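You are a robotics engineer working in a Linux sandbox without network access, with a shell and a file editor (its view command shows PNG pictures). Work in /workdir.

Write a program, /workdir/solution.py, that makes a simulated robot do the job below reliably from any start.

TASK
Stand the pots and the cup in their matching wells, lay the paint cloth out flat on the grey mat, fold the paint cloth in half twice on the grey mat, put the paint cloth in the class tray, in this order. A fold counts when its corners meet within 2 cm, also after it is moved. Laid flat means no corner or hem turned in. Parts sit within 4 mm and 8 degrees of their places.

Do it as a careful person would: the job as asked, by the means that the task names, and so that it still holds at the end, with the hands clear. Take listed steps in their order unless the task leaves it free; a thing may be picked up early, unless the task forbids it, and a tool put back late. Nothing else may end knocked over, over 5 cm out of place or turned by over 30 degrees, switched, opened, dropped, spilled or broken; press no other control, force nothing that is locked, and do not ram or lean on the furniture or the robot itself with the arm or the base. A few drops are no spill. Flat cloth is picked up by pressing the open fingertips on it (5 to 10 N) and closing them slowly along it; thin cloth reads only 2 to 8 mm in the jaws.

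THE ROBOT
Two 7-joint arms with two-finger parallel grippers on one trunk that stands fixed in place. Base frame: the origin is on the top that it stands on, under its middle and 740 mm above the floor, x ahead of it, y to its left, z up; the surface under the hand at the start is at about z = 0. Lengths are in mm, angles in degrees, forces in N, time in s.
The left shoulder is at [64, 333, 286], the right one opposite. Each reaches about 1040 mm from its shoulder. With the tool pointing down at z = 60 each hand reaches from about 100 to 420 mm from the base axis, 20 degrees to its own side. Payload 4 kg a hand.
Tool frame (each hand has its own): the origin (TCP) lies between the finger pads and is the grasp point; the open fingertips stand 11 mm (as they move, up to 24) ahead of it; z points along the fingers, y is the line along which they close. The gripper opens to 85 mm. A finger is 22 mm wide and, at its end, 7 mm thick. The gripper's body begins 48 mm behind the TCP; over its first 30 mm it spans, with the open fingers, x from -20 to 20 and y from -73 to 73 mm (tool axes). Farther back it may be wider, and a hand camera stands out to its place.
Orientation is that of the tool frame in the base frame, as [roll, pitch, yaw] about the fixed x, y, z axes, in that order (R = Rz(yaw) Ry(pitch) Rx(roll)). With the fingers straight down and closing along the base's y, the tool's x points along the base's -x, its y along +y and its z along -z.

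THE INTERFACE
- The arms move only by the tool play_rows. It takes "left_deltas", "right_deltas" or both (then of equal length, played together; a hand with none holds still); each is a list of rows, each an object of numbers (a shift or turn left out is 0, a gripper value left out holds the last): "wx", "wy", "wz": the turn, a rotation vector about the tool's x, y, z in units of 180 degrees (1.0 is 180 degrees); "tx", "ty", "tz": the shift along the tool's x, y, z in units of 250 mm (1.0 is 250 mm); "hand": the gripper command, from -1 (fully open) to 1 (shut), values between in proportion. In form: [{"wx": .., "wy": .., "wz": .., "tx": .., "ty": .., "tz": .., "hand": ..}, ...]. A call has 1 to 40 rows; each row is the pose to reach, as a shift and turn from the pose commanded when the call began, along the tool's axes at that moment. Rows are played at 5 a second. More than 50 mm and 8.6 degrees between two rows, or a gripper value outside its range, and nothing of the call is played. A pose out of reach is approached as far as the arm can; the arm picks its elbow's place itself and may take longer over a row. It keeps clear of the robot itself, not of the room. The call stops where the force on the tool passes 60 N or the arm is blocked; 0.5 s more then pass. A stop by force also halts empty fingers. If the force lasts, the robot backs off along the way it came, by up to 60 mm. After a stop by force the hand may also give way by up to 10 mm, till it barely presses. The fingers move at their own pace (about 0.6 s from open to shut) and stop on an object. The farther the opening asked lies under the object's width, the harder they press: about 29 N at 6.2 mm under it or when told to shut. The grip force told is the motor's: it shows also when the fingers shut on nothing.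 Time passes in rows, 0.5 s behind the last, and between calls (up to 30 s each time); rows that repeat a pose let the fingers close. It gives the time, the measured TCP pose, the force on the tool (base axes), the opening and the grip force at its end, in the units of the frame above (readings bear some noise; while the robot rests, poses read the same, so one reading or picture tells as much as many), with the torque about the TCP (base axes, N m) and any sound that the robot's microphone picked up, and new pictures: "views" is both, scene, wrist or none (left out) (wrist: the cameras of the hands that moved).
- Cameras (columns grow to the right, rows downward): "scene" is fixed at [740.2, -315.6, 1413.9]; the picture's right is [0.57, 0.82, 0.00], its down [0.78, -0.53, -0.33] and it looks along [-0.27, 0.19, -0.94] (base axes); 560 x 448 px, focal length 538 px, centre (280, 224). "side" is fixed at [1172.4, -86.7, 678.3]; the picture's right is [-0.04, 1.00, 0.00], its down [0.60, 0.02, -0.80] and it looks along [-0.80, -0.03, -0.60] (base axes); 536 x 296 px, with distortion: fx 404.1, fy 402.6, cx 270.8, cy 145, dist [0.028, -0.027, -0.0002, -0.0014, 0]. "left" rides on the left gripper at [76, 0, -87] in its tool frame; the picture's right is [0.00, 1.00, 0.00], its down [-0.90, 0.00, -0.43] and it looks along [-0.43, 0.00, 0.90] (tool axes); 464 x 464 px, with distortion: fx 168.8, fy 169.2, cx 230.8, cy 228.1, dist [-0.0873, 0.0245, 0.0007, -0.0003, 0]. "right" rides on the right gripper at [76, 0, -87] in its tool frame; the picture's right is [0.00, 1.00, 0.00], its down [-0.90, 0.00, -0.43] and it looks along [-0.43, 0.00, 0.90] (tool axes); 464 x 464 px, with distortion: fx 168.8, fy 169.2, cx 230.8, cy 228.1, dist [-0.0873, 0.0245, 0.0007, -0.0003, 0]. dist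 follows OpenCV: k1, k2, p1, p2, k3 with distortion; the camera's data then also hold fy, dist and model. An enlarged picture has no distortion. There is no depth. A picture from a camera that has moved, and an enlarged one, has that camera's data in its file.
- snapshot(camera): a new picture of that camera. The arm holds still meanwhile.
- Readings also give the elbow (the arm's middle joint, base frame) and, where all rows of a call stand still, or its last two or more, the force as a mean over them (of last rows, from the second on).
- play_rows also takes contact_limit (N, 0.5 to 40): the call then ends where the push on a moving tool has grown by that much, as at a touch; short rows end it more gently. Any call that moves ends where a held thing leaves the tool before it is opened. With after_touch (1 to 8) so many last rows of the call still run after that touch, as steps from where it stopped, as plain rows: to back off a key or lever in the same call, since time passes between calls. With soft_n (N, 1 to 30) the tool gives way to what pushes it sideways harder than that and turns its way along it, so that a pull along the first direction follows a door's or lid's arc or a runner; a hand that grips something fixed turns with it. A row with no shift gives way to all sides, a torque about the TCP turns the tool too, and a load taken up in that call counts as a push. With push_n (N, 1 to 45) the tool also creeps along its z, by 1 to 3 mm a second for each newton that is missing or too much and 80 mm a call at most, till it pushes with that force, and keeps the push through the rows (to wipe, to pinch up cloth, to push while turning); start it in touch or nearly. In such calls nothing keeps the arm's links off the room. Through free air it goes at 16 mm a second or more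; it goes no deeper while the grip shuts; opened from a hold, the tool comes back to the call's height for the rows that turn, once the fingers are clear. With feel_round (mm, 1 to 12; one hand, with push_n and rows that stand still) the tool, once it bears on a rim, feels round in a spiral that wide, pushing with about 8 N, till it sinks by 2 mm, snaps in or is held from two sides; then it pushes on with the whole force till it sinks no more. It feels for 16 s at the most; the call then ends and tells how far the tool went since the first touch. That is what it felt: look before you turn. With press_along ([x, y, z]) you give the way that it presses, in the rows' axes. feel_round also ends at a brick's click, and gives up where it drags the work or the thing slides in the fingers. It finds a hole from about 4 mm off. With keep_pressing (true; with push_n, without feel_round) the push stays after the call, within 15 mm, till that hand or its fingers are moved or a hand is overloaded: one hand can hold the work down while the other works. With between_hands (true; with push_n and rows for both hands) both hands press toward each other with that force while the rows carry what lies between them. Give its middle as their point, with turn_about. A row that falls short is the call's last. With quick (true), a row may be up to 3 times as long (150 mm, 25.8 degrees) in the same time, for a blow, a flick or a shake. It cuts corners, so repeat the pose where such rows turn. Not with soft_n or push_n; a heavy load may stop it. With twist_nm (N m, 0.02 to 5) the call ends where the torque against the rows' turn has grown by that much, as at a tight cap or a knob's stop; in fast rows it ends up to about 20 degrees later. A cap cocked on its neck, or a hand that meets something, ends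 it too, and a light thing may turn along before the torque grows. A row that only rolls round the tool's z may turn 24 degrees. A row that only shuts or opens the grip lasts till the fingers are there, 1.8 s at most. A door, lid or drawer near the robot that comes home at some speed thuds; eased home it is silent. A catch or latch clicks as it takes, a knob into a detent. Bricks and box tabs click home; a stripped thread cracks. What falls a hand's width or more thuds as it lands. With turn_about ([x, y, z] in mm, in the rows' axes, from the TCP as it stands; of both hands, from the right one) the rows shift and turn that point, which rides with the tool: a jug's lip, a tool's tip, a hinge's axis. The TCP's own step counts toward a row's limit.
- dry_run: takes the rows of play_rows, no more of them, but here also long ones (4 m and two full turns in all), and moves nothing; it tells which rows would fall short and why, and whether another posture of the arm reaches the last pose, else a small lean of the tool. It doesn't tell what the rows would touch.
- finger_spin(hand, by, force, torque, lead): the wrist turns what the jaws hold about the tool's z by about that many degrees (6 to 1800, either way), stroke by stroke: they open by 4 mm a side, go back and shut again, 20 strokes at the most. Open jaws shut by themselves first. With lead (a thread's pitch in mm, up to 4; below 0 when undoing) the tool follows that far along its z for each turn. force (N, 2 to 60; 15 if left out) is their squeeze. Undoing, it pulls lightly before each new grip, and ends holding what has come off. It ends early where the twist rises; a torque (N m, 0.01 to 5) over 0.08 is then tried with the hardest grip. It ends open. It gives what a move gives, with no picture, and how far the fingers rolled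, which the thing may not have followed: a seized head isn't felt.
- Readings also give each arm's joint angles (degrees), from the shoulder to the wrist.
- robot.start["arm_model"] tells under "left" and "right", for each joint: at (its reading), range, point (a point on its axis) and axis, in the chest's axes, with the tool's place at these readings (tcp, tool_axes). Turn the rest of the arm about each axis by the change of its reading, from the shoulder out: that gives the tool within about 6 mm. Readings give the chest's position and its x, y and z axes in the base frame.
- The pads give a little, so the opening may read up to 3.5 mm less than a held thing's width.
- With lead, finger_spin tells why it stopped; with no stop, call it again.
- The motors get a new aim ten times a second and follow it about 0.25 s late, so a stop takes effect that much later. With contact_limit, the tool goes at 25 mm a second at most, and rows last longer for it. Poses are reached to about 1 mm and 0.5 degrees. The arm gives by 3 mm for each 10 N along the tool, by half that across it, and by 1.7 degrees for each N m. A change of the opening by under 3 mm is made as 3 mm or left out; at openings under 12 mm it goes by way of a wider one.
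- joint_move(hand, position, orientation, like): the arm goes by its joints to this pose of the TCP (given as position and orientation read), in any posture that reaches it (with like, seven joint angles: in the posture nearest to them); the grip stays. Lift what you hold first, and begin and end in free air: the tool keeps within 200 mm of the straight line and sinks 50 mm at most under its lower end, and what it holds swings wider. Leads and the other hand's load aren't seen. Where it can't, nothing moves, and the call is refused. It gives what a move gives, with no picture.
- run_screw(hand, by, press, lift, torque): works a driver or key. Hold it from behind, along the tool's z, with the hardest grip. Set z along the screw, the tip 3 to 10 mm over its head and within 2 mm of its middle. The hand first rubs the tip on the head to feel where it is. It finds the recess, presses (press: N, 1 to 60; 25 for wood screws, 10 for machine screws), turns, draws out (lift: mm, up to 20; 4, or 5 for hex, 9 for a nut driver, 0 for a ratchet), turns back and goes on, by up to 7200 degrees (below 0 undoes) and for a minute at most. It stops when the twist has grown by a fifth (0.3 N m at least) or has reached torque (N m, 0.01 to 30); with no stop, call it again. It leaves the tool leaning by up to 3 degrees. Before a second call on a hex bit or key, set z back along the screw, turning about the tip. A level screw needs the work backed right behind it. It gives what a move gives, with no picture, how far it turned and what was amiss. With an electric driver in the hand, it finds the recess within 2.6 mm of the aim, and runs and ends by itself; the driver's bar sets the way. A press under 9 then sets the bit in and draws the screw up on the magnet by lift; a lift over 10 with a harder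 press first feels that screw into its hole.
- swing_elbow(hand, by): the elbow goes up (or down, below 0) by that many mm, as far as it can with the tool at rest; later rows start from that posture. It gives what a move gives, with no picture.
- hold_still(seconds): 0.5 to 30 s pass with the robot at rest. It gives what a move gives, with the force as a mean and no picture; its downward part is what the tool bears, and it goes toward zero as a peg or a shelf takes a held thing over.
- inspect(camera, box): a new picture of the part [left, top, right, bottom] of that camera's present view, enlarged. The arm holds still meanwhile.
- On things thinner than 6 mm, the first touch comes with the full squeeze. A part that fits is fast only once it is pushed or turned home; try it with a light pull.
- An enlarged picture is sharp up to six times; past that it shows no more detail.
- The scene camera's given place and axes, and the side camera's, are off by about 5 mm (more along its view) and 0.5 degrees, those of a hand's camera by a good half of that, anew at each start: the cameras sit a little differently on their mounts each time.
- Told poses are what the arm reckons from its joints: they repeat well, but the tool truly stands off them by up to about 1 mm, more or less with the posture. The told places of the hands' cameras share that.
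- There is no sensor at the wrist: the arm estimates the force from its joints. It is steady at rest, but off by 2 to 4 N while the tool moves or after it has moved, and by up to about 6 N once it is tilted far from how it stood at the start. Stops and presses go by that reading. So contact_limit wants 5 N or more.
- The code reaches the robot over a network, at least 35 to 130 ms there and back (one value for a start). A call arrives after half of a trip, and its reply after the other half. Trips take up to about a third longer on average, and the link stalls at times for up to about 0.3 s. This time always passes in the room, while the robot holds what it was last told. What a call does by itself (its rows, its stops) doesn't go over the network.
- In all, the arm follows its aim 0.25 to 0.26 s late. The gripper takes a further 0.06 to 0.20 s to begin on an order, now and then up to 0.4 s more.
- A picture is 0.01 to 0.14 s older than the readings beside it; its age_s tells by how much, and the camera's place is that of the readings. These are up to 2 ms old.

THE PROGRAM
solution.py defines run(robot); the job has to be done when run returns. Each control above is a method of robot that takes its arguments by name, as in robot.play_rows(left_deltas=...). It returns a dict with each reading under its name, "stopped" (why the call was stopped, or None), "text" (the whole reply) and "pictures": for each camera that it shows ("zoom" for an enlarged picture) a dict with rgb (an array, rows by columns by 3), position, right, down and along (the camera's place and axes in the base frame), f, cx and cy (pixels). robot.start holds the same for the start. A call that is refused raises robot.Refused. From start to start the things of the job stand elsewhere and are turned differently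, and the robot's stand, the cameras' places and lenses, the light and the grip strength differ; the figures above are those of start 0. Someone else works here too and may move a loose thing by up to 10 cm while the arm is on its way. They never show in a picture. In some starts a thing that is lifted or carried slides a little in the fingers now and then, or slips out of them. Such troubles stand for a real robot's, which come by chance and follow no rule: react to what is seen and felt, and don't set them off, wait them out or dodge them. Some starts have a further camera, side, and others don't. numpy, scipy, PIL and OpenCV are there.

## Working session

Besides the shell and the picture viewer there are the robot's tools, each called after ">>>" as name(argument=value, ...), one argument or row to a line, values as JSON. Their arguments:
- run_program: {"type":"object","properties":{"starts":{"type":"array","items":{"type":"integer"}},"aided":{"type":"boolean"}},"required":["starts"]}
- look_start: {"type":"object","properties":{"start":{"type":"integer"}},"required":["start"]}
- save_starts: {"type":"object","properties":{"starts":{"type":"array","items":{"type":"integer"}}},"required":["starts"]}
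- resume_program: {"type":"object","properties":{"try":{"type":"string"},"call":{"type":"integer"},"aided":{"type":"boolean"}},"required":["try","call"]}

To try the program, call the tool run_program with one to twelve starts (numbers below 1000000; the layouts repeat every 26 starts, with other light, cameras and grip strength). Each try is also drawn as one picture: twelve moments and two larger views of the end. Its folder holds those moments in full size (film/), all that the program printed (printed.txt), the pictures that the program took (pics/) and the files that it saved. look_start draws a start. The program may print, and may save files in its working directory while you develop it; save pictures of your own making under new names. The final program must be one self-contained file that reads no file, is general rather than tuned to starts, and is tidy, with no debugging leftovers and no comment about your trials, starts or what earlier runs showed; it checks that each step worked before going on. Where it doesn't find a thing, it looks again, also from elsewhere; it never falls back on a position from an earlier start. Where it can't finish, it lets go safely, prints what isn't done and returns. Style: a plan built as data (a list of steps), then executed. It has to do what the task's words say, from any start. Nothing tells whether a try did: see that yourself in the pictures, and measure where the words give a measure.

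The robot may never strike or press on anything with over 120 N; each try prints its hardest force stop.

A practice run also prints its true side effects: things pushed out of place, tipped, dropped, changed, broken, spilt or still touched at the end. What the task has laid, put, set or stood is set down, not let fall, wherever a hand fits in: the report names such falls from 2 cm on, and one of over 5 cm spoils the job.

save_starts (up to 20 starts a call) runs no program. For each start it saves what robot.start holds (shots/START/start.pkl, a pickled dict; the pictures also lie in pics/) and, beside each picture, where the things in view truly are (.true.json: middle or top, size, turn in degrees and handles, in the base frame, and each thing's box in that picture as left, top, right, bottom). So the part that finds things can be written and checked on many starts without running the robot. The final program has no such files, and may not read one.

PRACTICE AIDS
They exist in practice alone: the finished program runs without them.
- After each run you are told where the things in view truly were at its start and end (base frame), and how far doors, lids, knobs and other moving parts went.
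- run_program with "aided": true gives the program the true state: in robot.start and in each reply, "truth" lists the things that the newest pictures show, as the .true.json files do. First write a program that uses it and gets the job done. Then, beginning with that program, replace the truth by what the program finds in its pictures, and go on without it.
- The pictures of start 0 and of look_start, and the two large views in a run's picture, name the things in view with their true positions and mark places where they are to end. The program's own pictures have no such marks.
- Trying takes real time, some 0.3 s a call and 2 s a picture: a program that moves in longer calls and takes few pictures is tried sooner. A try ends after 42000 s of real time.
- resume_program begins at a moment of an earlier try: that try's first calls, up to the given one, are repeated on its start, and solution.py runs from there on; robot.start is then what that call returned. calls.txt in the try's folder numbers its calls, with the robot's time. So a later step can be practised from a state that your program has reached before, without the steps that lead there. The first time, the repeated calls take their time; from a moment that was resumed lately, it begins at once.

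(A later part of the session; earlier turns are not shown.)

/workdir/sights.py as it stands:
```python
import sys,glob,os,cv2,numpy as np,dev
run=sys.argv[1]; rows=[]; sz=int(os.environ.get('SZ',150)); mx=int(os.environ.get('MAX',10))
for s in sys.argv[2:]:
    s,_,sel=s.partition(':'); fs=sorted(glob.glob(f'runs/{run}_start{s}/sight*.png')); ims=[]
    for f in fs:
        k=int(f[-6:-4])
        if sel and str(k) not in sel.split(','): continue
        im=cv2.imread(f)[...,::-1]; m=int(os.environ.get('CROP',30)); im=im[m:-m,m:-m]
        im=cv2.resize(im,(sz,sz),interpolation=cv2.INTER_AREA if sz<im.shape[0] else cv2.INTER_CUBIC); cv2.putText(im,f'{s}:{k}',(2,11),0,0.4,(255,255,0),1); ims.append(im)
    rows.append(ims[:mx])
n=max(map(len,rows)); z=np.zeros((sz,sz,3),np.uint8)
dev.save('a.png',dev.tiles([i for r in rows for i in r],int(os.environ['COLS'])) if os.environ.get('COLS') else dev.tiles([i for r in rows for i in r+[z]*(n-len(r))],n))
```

```bash
cd /workdir && SZ=190 MAX=9 COLS=9 python3 sights.py 027 5 2 25 22
```

```text
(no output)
```

View /workdir/v/a.png

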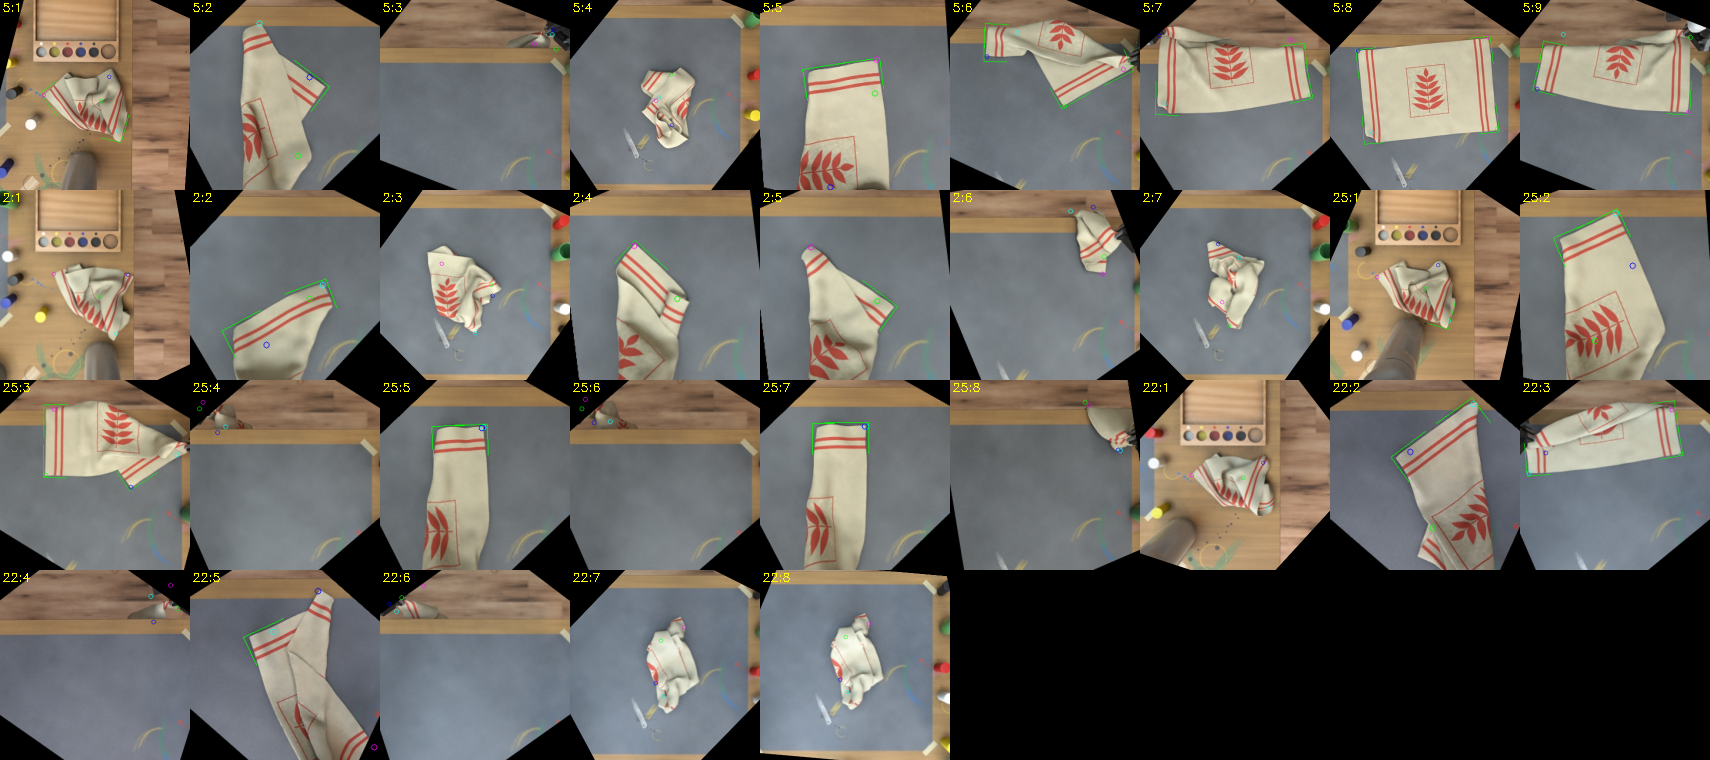

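```bash
cd /workdir && cat src/f_sight.py
```

```text
LONG, SHORT = 391.0, 272.0
STRIPES = (26.0, 41.5)


def spots(firsts, seconds):
    return np.array(list(itertools.product(firsts, seconds)), float)


def sides_of(quad):
    return np.linalg.norm(np.roll(quad, -1, axis=0) - quad, axis=1)


class Corner(collections.namedtuple("Corner", "xy course side score tip")):
    """A corner of the cloth. Its long hem runs along course; its short hem goes off to the left (side 1) or right."""

    def place(self, on_long, on_short):
        return self.xy + on_long * along(self.course) + on_short * along(self.course + 90 * self.side)

    @property
    def sure(self):
        return self.score - 0.3 * (1 - self.tip)


class ClothSight:
    """What one picture shows of the cloth, on a level raster."""

    STRIPE_RUN = np.arange(4, 80, 8)
    LOOKS_OF_CORNER = (("plain", spots((4, 11, 18), STRIPE_RUN[2:])),
                       ("red", spots(STRIPES, STRIPE_RUN)),
                       ("plain", spots((33.7, 50), STRIPE_RUN)),
                       ("bare", spots((-4, -9), np.arange(-4, 80, 8))),
                       ("bare", spots(np.arange(-4, 54, 8), (-4, -9))))
    TIP = np.array([(6.0, 6.0), (5.0, 10.0), (10.0, 5.0)])

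    def __init__(self, view, centre, radius=330.0, height=1.0):
        self.grid = grid = Grid.around(centre, radius, 1.5)
        points = grid.points(height)
        self.seen = view.sample(view.clear, points) > 0.99
        r, g, b = np.log(view.sample(cv2.GaussianBlur(view.rgb, (0, 0), 0.5), points) + 6.0).transpose(2, 0, 1)
        tones = np.stack([r - g, b - g, g])
        inked = self.seen & (np.abs(tones[1] + 0.16) < 0.16)
        lines = ndimage.white_tophat(tones[0], 9) > 0.1
        from_bold, from_print = (ndimage.distance_transform_edt(~(inked & printed)) * grid.step
                                 for printed in (tones[0] > 0.52, (tones[0] > 0.52) | lines))
        beside = self.seen & (from_bold > 3) & (from_bold < 9) & (np.abs(tones[0]) < 0.14) & (tones[1] < -0.02)
        beige = np.median(tones[:, beside], axis=1) if beside.sum() > 60 else (0.02, -0.12, np.percentile(g, 97))
        red, blue, light = tones - np.reshape(beige, (3, 1, 1))
        hue = np.maximum.reduce([blue / 0.18, (blue + 0.057 * red) / -0.24, red / -0.15, red / 0.16 * (from_print > 5)])
        dark = ramp(light + 1.08 * np.maximum(red, 0) * (from_print <= 5), 0.0, -0.45)
        bare = ramp(0.65 * hue + 0.35 * dark, 0.3, 0.7)
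        self.picture = view.sample(view.rgb, points)  #D
        self.maps = {"cloth": (1 - bare) * self.seen, "bare": bare * self.seen}
        self.maps["red"] = self.maps["cloth"] * ramp(red, 0.15, 0.5)
        self.maps["plain"] = self.maps["cloth"] - self.maps["red"]

    def values(self, kind, xy):
        cells = np.moveaxis(self.grid.cell(xy), -1, 0)
        return ndimage.map_coordinates(self.maps[kind], cells, order=1)

    def patch(self):
        """The raster cells of the one patch of cloth that bears the most print."""
        solid = ndimage.binary_opening(self.maps["cloth"] > 0.5, iterations=3)
        solid = ndimage.binary_closing(solid, iterations=2)
        labels, count = ndimage.label(solid)
        weights = ndimage.sum(self.maps["red"] * ndimage.binary_dilation(self.maps["plain"] > 0.8, iterations=3) + 0.02,
                              labels, np.arange(1, count + 1))
        if count == 0 or weights.max() < 80:
            return np.zeros_like(solid)
        return ndimage.binary_fill_holes(labels == 1 + np.argmax(weights))

    def places(self, inset=0):
        """The places on the patch that lie at least this far inside it."""
        return self.grid.place(np.argwhere(ndimage.distance_transform_edt(self.patch) * self.grid.step > inset))

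    @property
    def centre(self):
        return self.places().mean(axis=0) if self.patch.any() else None

    @property
    def share(self):
        """The patch's area as a share of the whole cloth's."""
        return self.patch.sum() * self.grid.step ** 2 / (LONG * SHORT)

    @property
    def cut_off(self):
        """Whether the patch reaches to where the picture ends."""
        return bool((self.patch & ~ndimage.binary_erosion(self.seen, iterations=6)).any())

    def likeness(self, xy, course, side):
        """How well each part of a corner's pattern matches, for arrays of places and courses."""
        turn = np.radians(course)[..., None, None]
        ahead = np.concatenate([np.cos(turn), np.sin(turn)], -1)
        aside = side * np.concatenate([-np.sin(turn), np.cos(turn)], -1)
        return np.array([self.values(kind, xy[..., None, :] + at[:, :1] * ahead + at[:, 1:] * aside).mean(axis=-1)
                         for kind, at in self.LOOKS_OF_CORNER + (("plain", self.TIP),)])

    def corner_near(self, xy, course, side):
        def misfit(trial):
            parts = self.likeness(trial[:2], trial[2], side)
            edges = self.values("cloth", [Corner(trial[:2], trial[2], side, 0, 0).place(*at) for at in hems])
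            return -parts[:5].sum() - 0.3 * parts[5] + 0.5 * np.abs(edges - 0.5).mean()

        hems = np.vstack([spots([0], range(24, 70, 9)), spots(range(24, 58, 6), [0])])
        first = np.array([*xy, course])
        best = optimize.minimize(misfit, first, method="Nelder-Mead", options={
            "initial_simplex": first + np.vstack([np.zeros(3), 3 * np.eye(3)]), "xatol": 0.2, "fatol": 0.003}).x
        parts = self.likeness(best[:2], best[2], side)
        return Corner(best[:2], wrap(best[2]), side, float(parts[:5].prod() ** 0.5), float(parts[5]))

    def corners(self):
        """The corners that lie open with nothing around them, the clearest first."""
        share = self.grid.ring_mean(self.patch.astype(np.float32), 30)
        outside = ndimage.distance_transform_edt(~self.patch) * self.grid.step
        places = self.grid.place(2 * np.argwhere(((share > 0.1) & (share < 0.36) & (outside < 16))[::2, ::2]))
        courses = np.arange(0.0, 360.0, 6.0)
        found = []
        for side in (1, -1):
            scores = self.likeness(places[:, None], courses[None], side)[:5].prod(axis=0)
            while scores.size and scores.max() > 0.15:
                place, course = np.unravel_index(np.argmax(scores), scores.shape)
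                found.append(self.corner_near(places[place], courses[course], side))
                scores[np.linalg.norm(places - places[place], axis=1) < 35] = 0
        found = [corner for corner in found if corner.sure > 0.55]
        found += [corner for corner in self.frame if all(norm(corner.xy - seen.xy) > 20 for seen in found)
                  and self.values("cloth", [corner.place(8, 45), corner.place(45, 8)]).min() > 0.5]
        return sorted(found, key=lambda corner: -corner.sure)

    def frame(self):
        """If the cloth lies flat but for its corners: where these belong, in turn and beginning with a long hem."""
        if self.share < 0.9:
            return []
        quad = self.outline()
        quad = np.roll(quad, np.argmax(sides_of(quad)) % 2, axis=0)
        if np.abs(sides_of(quad) - [LONG, SHORT] * 2).max() > 10:
            return []
        courses = [heading(quad[k ^ 1] - quad[k]) for k in range(4)]
        return [Corner(xy, course, np.sign(wrap(heading(quad.mean(axis=0) - xy) - course)), 0.9, 0.0)
                for xy, course in zip(quad, courses)]

    def tips(self):
        """The points at which the patch sticks out, as corners of no known side. Stripes speak for a true corner."""
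        places, tips = self.places(), []
        for turn in range(0, 360, 20) if len(places) else ():
            xy = places[np.argmax(places @ along(turn))]
            near = places[np.linalg.norm(places - xy, axis=1) < 70]
            pointed = 1 - len(near) * self.grid.step ** 2 / (math.pi * 70 ** 2 / 2)
            score = 0.6 * min(pointed, 0.5) + min(self.values("red", near).mean(), 0.15)
            tips.append(Corner(xy, heading(near.mean(axis=0) - xy), 0, score, 1.0))
        tips.sort(key=lambda tip: -tip.score)
        return [tip for k, tip in enumerate(tips) if all(norm(tip.xy - better.xy) > 40 for better in tips[:k])]

    def hems(self):
        """Pairs of open corners with a whole hem between them, and that hem's length."""
        for first, second in itertools.combinations(self.corners, 2):
            line = second.xy - first.xy
            for length, turn in ((LONG, 0), (SHORT, 90)):
                askew = max(abs(wrap(first.course + turn * first.side - heading(line))),
                            abs(wrap(second.course + turn * second.side - heading(-line))))
                if first.side != second.side and -45 < norm(line) - length < 12 and askew < 25:
                    yield first, second, length

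    def lies_flat(self):
        """Whether the whole cloth shows, with no corner or hem turned in."""
        whole = [corner for corner in self.corners if corner.score > 0.6 and corner.tip > 0.85]
        if not self.frame or not all(any(norm(place.xy - c.xy) < 8 for c in whole) for place in self.frame):
            return False
        quad = np.array([corner.place(8, 8) for corner in self.frame])
        cover = [self.values("cloth", np.linspace(a, b, 60)) for a, b in zip(quad, np.roll(quad, -1, axis=0))]
        return ndimage.uniform_filter1d(np.concatenate(cover), 6).min() > 0.5

    def outline(self):
        """The corners, in turn, of the four straight lines that fit the patch's rim."""
        rims, _ = cv2.findContours(self.patch.astype(np.uint8), cv2.RETR_EXTERNAL, cv2.CHAIN_APPROX_NONE)
        rim = self.grid.place(max(rims, key=len)[:, 0, ::-1]).astype(np.float32)
        quad = cv2.boxPoints(cv2.minAreaRect(rim)).astype(float)
        for reach in (25, 8):
            lines = []
            for a, b in zip(quad, np.roll(quad, -1, axis=0)):
                way = unit(b - a)
                on, off = (rim - a) @ way, (rim - a) @ (-way[1], way[0])
                near = rim[(np.abs(off) < reach) & (on > 12) & (on < norm(b - a) - 12)]
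                fit = cv2.fitLine(near, cv2.DIST_HUBER, 0, 0.01, 0.01).ravel() if len(near) > 20 else (*way, *a)
                lines.append(cross((fit[2], fit[3], 1), (fit[2] + fit[0], fit[3] + fit[1], 1)))
            meets = np.array([cross(lines[k - 1], lines[k]) for k in range(4)], float)
            quad = meets[:, :2] / meets[:, 2:]
        return quad + [unit(xy - quad.mean(axis=0)) for xy in quad]


Mat = collections.namedtuple("Mat", "centre far edge")
MAT_SIZE = np.array([500.0, 540.0])


def find_mat(view):
    """The grey mat's middle, the x of its far side and that of the table's edge beyond it (or None)."""
    grid = Grid((0, -500), (950, 700), 3.0)
    seen = view.sample(view.clear, grid.points())
    red, blue, light = (view.sample(tone, grid.points()) for tone in view.tones)
    grey = ramp(blue, -0.08, -0.02) * ramp(np.abs(red + 0.04), 0.16, 0.10) * ramp(np.abs(light + 0.1), 0.6, 0.4)
    wood = ramp(red, 0.10, 0.16) * ramp(blue, -0.15, -0.25)
    size = (MAT_SIZE / grid.step).round().astype(int)
    score = cv2.blur(((grey - wood) * seen).astype(np.float32), tuple(size[::-1]), borderType=cv2.BORDER_CONSTANT)
    centre, share = grid.peak(score)
    if share < 0.3:
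        return None
    far = centre[0] + MAT_SIZE[0] / 2
    beside = (np.abs(grid.y - centre[1]) < 220) & (seen > 0.99)
    profile = (blue * beside).sum(axis=1) / np.maximum(beside.sum(axis=1), 1)
    rise = np.convolve(profile, [0.25] * 4 + [0] + [-0.25] * 4, "same")
    rise *= (np.abs(grid.x[:, 0] - far - 95) < 80) & (ndimage.minimum_filter1d(beside.sum(axis=1), 11) > 40)
    return Mat(centre, far, grid.x[np.argmax(rise), 0] if rise.max() > 0.06 else None)
```

```bash
cd /workdir && cat src/a_motion.py
```

```text
import collections
import copy
import functools
import itertools
import math

import cv2
import numpy as np
from scipy import ndimage, optimize
from scipy.spatial.transform import Rotation

HANDS = ("left", "right")
SHOULDER = {"left": np.array([60.0, 330.0, 286.0]), "right": np.array([60.0, -330.0, 286.0])}
UPPER_ARM, FOREARM, WRIST_TO_TCP = 421.0, 314.0, 309.5
FINGERS_DOWN = np.diag([-1.0, 1.0, -1.0])
FULL_GAP = 85.0
ROWS_PER_S = 5


def norm(v):
    return float(np.linalg.norm(v))


def unit(v):
    v = np.asarray(v, float)
    return v / max(norm(v), 1e-9)


def heading(v):
    return math.degrees(math.atan2(v[1], v[0]))


def along(degrees):
    return np.array([math.cos(math.radians(degrees)), math.sin(math.radians(degrees))])


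def cross(a, b):
    return np.array([a[1] * b[2] - a[2] * b[1], a[2] * b[0] - a[0] * b[2], a[0] * b[1] - a[1] * b[0]])


def wrap(degrees):
    return (degrees + 180.0) % 360.0 - 180.0


def at(xy, z):
    return np.array([xy[0], xy[1], z], float)


def tip_ahead(gap):
    """How far the fingertips stand ahead of the TCP at this opening."""
    return 24.3 - 57.2 * (1 - math.sqrt(1 - (gap / 114.3 - 0.09) ** 2))


class Pose:
    """A tool pose: the fingers point down, turned by yaw, then leant over.

    At yaw 0 the jaws close along y and the camera is on the -x side. Yaw is not wrapped, so
    that it also tells how the wrist is wound. lean is a level vector in degrees that points
    to where the wrist leans."""

    def __init__(self, p, yaw, lean=(0.0, 0.0)):
        self.p, self.yaw, self.lean = np.array(p, float), float(yaw), np.array(lean, float)

    def axes(self):
        tilt = cv2.Rodrigues(np.radians([-self.lean[1], self.lean[0], 0.0]))[0]
        return tilt @ cv2.Rodrigues(np.radians([0.0, 0.0, self.yaw]))[0] @ FINGERS_DOWN

    def but(self, p=None, z=None, yaw=None, lean=None):
        p = self.p if p is None else p
        return Pose(p if z is None else at(p, z), self.yaw if yaw is None else yaw,
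                    self.lean if lean is None else lean)

    def shifted(self, by):
        return self.but(p=self.p + by)

    def toward(self, other, share):
        return Pose(self.p + (other.p - self.p) * share, self.yaw + (other.yaw - self.yaw) * share,
                    self.lean + (other.lean - self.lean) * share)


def azimuth(hand, pose):
    return heading(pose.p - WRIST_TO_TCP * pose.axes[:, 2] - SHOULDER[hand])


def wound(hand, pose):
    """The same pose, with the winding of the yaw that the wrist's range allows."""
    base = azimuth(hand, pose)
    return pose.but(yaw=base + (pose.yaw - base) % 360.0)


def posture(hand, pose):
    """Joint angles with the elbow up, and the degrees to spare at the tightest joint."""
    axes = pose.axes
    tool = axes[:, 2]
    reach = pose.p - WRIST_TO_TCP * tool - SHOULDER[hand]
    span = norm(reach)
    cosine = (span ** 2 - UPPER_ARM ** 2 - FOREARM ** 2) / (2 * UPPER_ARM * FOREARM)
    if abs(cosine) >= 1:
        return None, -abs(span - 490.0) / 5
    elbow = math.acos(cosine)
    shoulder = math.acos(reach[2] / span) - math.atan2(FOREARM * math.sin(elbow), UPPER_ARM + FOREARM * cosine)
    out = unit(at(reach, 0))
    side = cross([0, 0, 1], out)
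    fore = out * math.sin(shoulder + elbow) + at((0, 0), math.cos(shoulder + elbow))
    hinge = unit(cross(fore, tool))
    twist = math.degrees(math.atan2(cross(side, hinge) @ fore, side @ hinge))
    bend = math.degrees(math.acos(np.clip(fore @ tool, -1, 1)))
    roll = math.degrees(math.atan2(cross(hinge, -axes[:, 1]) @ tool, -hinge @ axes[:, 1]))
    expected = heading(out) + 180.0 - pose.yaw
    roll = expected + wrap(roll - expected)
    sign = 1 if hand == "left" else -1
    joints = [-sign * heading(out), math.degrees(shoulder), 0.0, math.degrees(elbow), sign * twist, bend, sign * roll]
    spare = min(145 - joints[3], joints[3] - 12, 117 - bend, bend, 175 - abs(roll), 175 - abs(twist))
    return joints, spare


def swing(hand, start, end):
    """Poses from start to end that take the wrist round the arm's base, with the lean turning along."""
    def polar(pose):
        wrist = (pose.p - WRIST_TO_TCP * pose.axes[:, 2] - SHOULDER[hand])[:2]
        lean = [pose.lean @ along(pose.yaw), pose.lean @ along(pose.yaw + 90)]
        return np.array([norm(wrist), heading(wrist), pose.p[2], pose.yaw, *lean])

    a, b = polar(start), polar(end)
    count = 1 + int(max(abs(b[1] - a[1]) / 15, abs(b[3] - a[3]) / 40))
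    poses = []
    for k in range(1, count + 1):
        radius, bearing, z, yaw, ahead, aside = a + (b - a) * k / count
        pose = Pose((0, 0, 0), yaw, ahead * along(yaw) + aside * along(yaw + 90))
        wrist = SHOULDER[hand][:2] + radius * along(bearing)
        poses.append(pose.but(p=wrist + WRIST_TO_TCP * pose.axes[:2, 2], z=z))
    return poses


class Trouble(Exception):
    """A step that can't be done."""


class Rig:
    """Moves the two arms through poses in the base frame."""

    def __init__(self, robot):
        self.robot = robot
        self.now = robot.start
        self.aim = {}
        self.mount = {hand: np.zeros(6) for hand in HANDS}

    def call(self, name, **arguments):
        reply = getattr(self.robot, name)(**arguments)
        if "left_position" in reply:
            self.now = reply
        return reply

    def pose(self, hand):
        axes = Rotation.from_euler("xyz", self.now[hand + "_orientation"], degrees=True).as_matrix()
        up = -axes[:, 2]
        pose = Pose(self.now[hand + "_position"], 0.0, unit(up[:2]) * math.degrees(math.acos(min(up[2], 1.0))))
        yaw = heading((pose.axes @ FINGERS_DOWN).T @ -axes[:, 0])
        roll = self.now[hand + "_joint angles"][6] * (1 if hand == "left" else -1)
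        expected = azimuth(hand, pose.but(yaw=yaw)) + 180.0 - roll
        return pose.but(yaw=expected + wrap(yaw - expected))

    def gap(self, hand):
        return self.now[hand + "_finger_gap"]

    def origin(self, hand):
        """The commanded pose: the reading, unless the hand was left pressing on something."""
        return self.aim.get(hand) or self.pose(hand)

    def rows(self, hand, track):
        start = self.origin(hand)
        back = start.axes.T
        rows = []
        for pose, gap in track:
            shift = back @ (pose.p - start.p) / 250.0
            turn = Rotation.from_matrix(back @ pose.axes).as_rotvec() / math.pi
            row = dict(zip(("tx", "ty", "tz", "wx", "wy", "wz"), map(float, [*shift, *turn])))
            if gap is not None:
                row["hand"] = float(np.clip(1 - 2 * gap / FULL_GAP, -1, 1))
            rows.append(row)
        return rows

    def play(self, tracks, pressing=False, **options):
        """Plays a (pose, gap) for each row; returns why it was stopped, or None."""
        for first in range(0, len(next(iter(tracks.values()))), 40):
            parts = {hand: track[first:first + 40] for hand, track in tracks.items()}
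            reply = self.call("play_rows", **{h + "_deltas": self.rows(h, t) for h, t in parts.items()}, **options)
            for hand, part in parts.items():
                self.aim[hand] = part[-1][0] if pressing and not reply["stopped"] else None
            trace(self, tracks)  #D
            if reply["stopped"]:
                return reply["stopped"]
        return None

    def tracks(self, ways, speed, gap=None, turn_rate=40.0):
        """Rows through each hand's list of poses, with the hands in step."""
        here = {hand: self.origin(hand) for hand in ways}
        tracks = {hand: [] for hand in ways}
        for stage in zip(*ways.values()):
            goal = dict(zip(ways, stage))
            seconds = max(max(norm(goal[h].p - here[h].p) / speed,
                              math.hypot(goal[h].yaw - here[h].yaw, norm(goal[h].lean - here[h].lean)) / turn_rate)
                          for h in ways)
            count = max(1, math.ceil(seconds * ROWS_PER_S))
            for hand in ways:
                tracks[hand] += [(here[hand].toward(goal[hand], (k + 1) / count), gap) for k in range(count)]
            here = goal
        return tracks

    def move(self, ways, speed=220.0, gap=None, rest=0, **options):
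        ways = {hand: way if isinstance(way, list) else [way] for hand, way in ways.items()}
        tracks = self.tracks(ways, speed, gap)
        return self.play({hand: track + track[-1:] * rest for hand, track in tracks.items()}, **options)

    def jump(self, hand, pose, like=None):
        """Goes by the joints to a pose, with the elbow up."""
        self.call("joint_move", hand=hand, position=[float(v) for v in pose.p],
                  orientation=[float(v) for v in Rotation.from_matrix(pose.axes).as_euler("xyz", degrees=True)],
                  like=[float(v) for v in (like or posture(hand, pose)[0])])
        self.aim[hand] = None

    def reset_elbow(self, hand, pose, limit=22):
        """If the elbow has wandered to the side, goes to a pose in free air with it up again."""
        if abs(self.now[hand + "_joint angles"][2]) < limit:
            return False
        here = self.pose(hand)
        self.move({hand: here.but(z=max(here.p[2], 220))})
        try:
            self.jump(hand, pose)
        except self.robot.Refused as why:
            log("   jump refused", why)  #D
            return False
        trace(self, [hand], "elbow")  #D
        return True

    def reachable(self, ways):
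        """Whether the robot itself finds every pose of these ways in reach and clear of its body."""
        rows = {hand + "_deltas": self.rows(hand, [(pose, None) for pose in way]) for hand, way in ways.items()}
        try:
            text = self.call("dry_run", **rows)["text"]
            log("   dry:", text[:150])  #D
            return "fall short" not in text
        except self.robot.Refused as why:
            log("   dry refused", why)  #D
            return False

    def view(self, camera):
        """The camera's picture from the last call, or else a new one."""
        picture = (self.now.get("pictures") or {}).get(camera)
        return self.as_view(camera, picture or self.call("snapshot", camera=camera)["pictures"][camera])

    def as_view(self, camera, picture):
        return View(picture, self.gap(camera)).remounted(self.mount[camera]) if camera in HANDS else View(picture)

    def zoom(self, camera, centre, radius):
        """An enlarged picture of a circle on the table."""
        view = self.view(camera)
        pixels = view.pixels([at(centre + radius * along(turn), 0) for turn in range(0, 360, 30)])
        size = view.rgb.shape[1::-1]
        box = np.clip([pixels.min(axis=0), pixels.max(axis=0)], 0, size).round().astype(int).ravel().tolist()
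        return self.as_view(camera, self.call("inspect", camera=camera, box=box)["pictures"]["zoom"])
```

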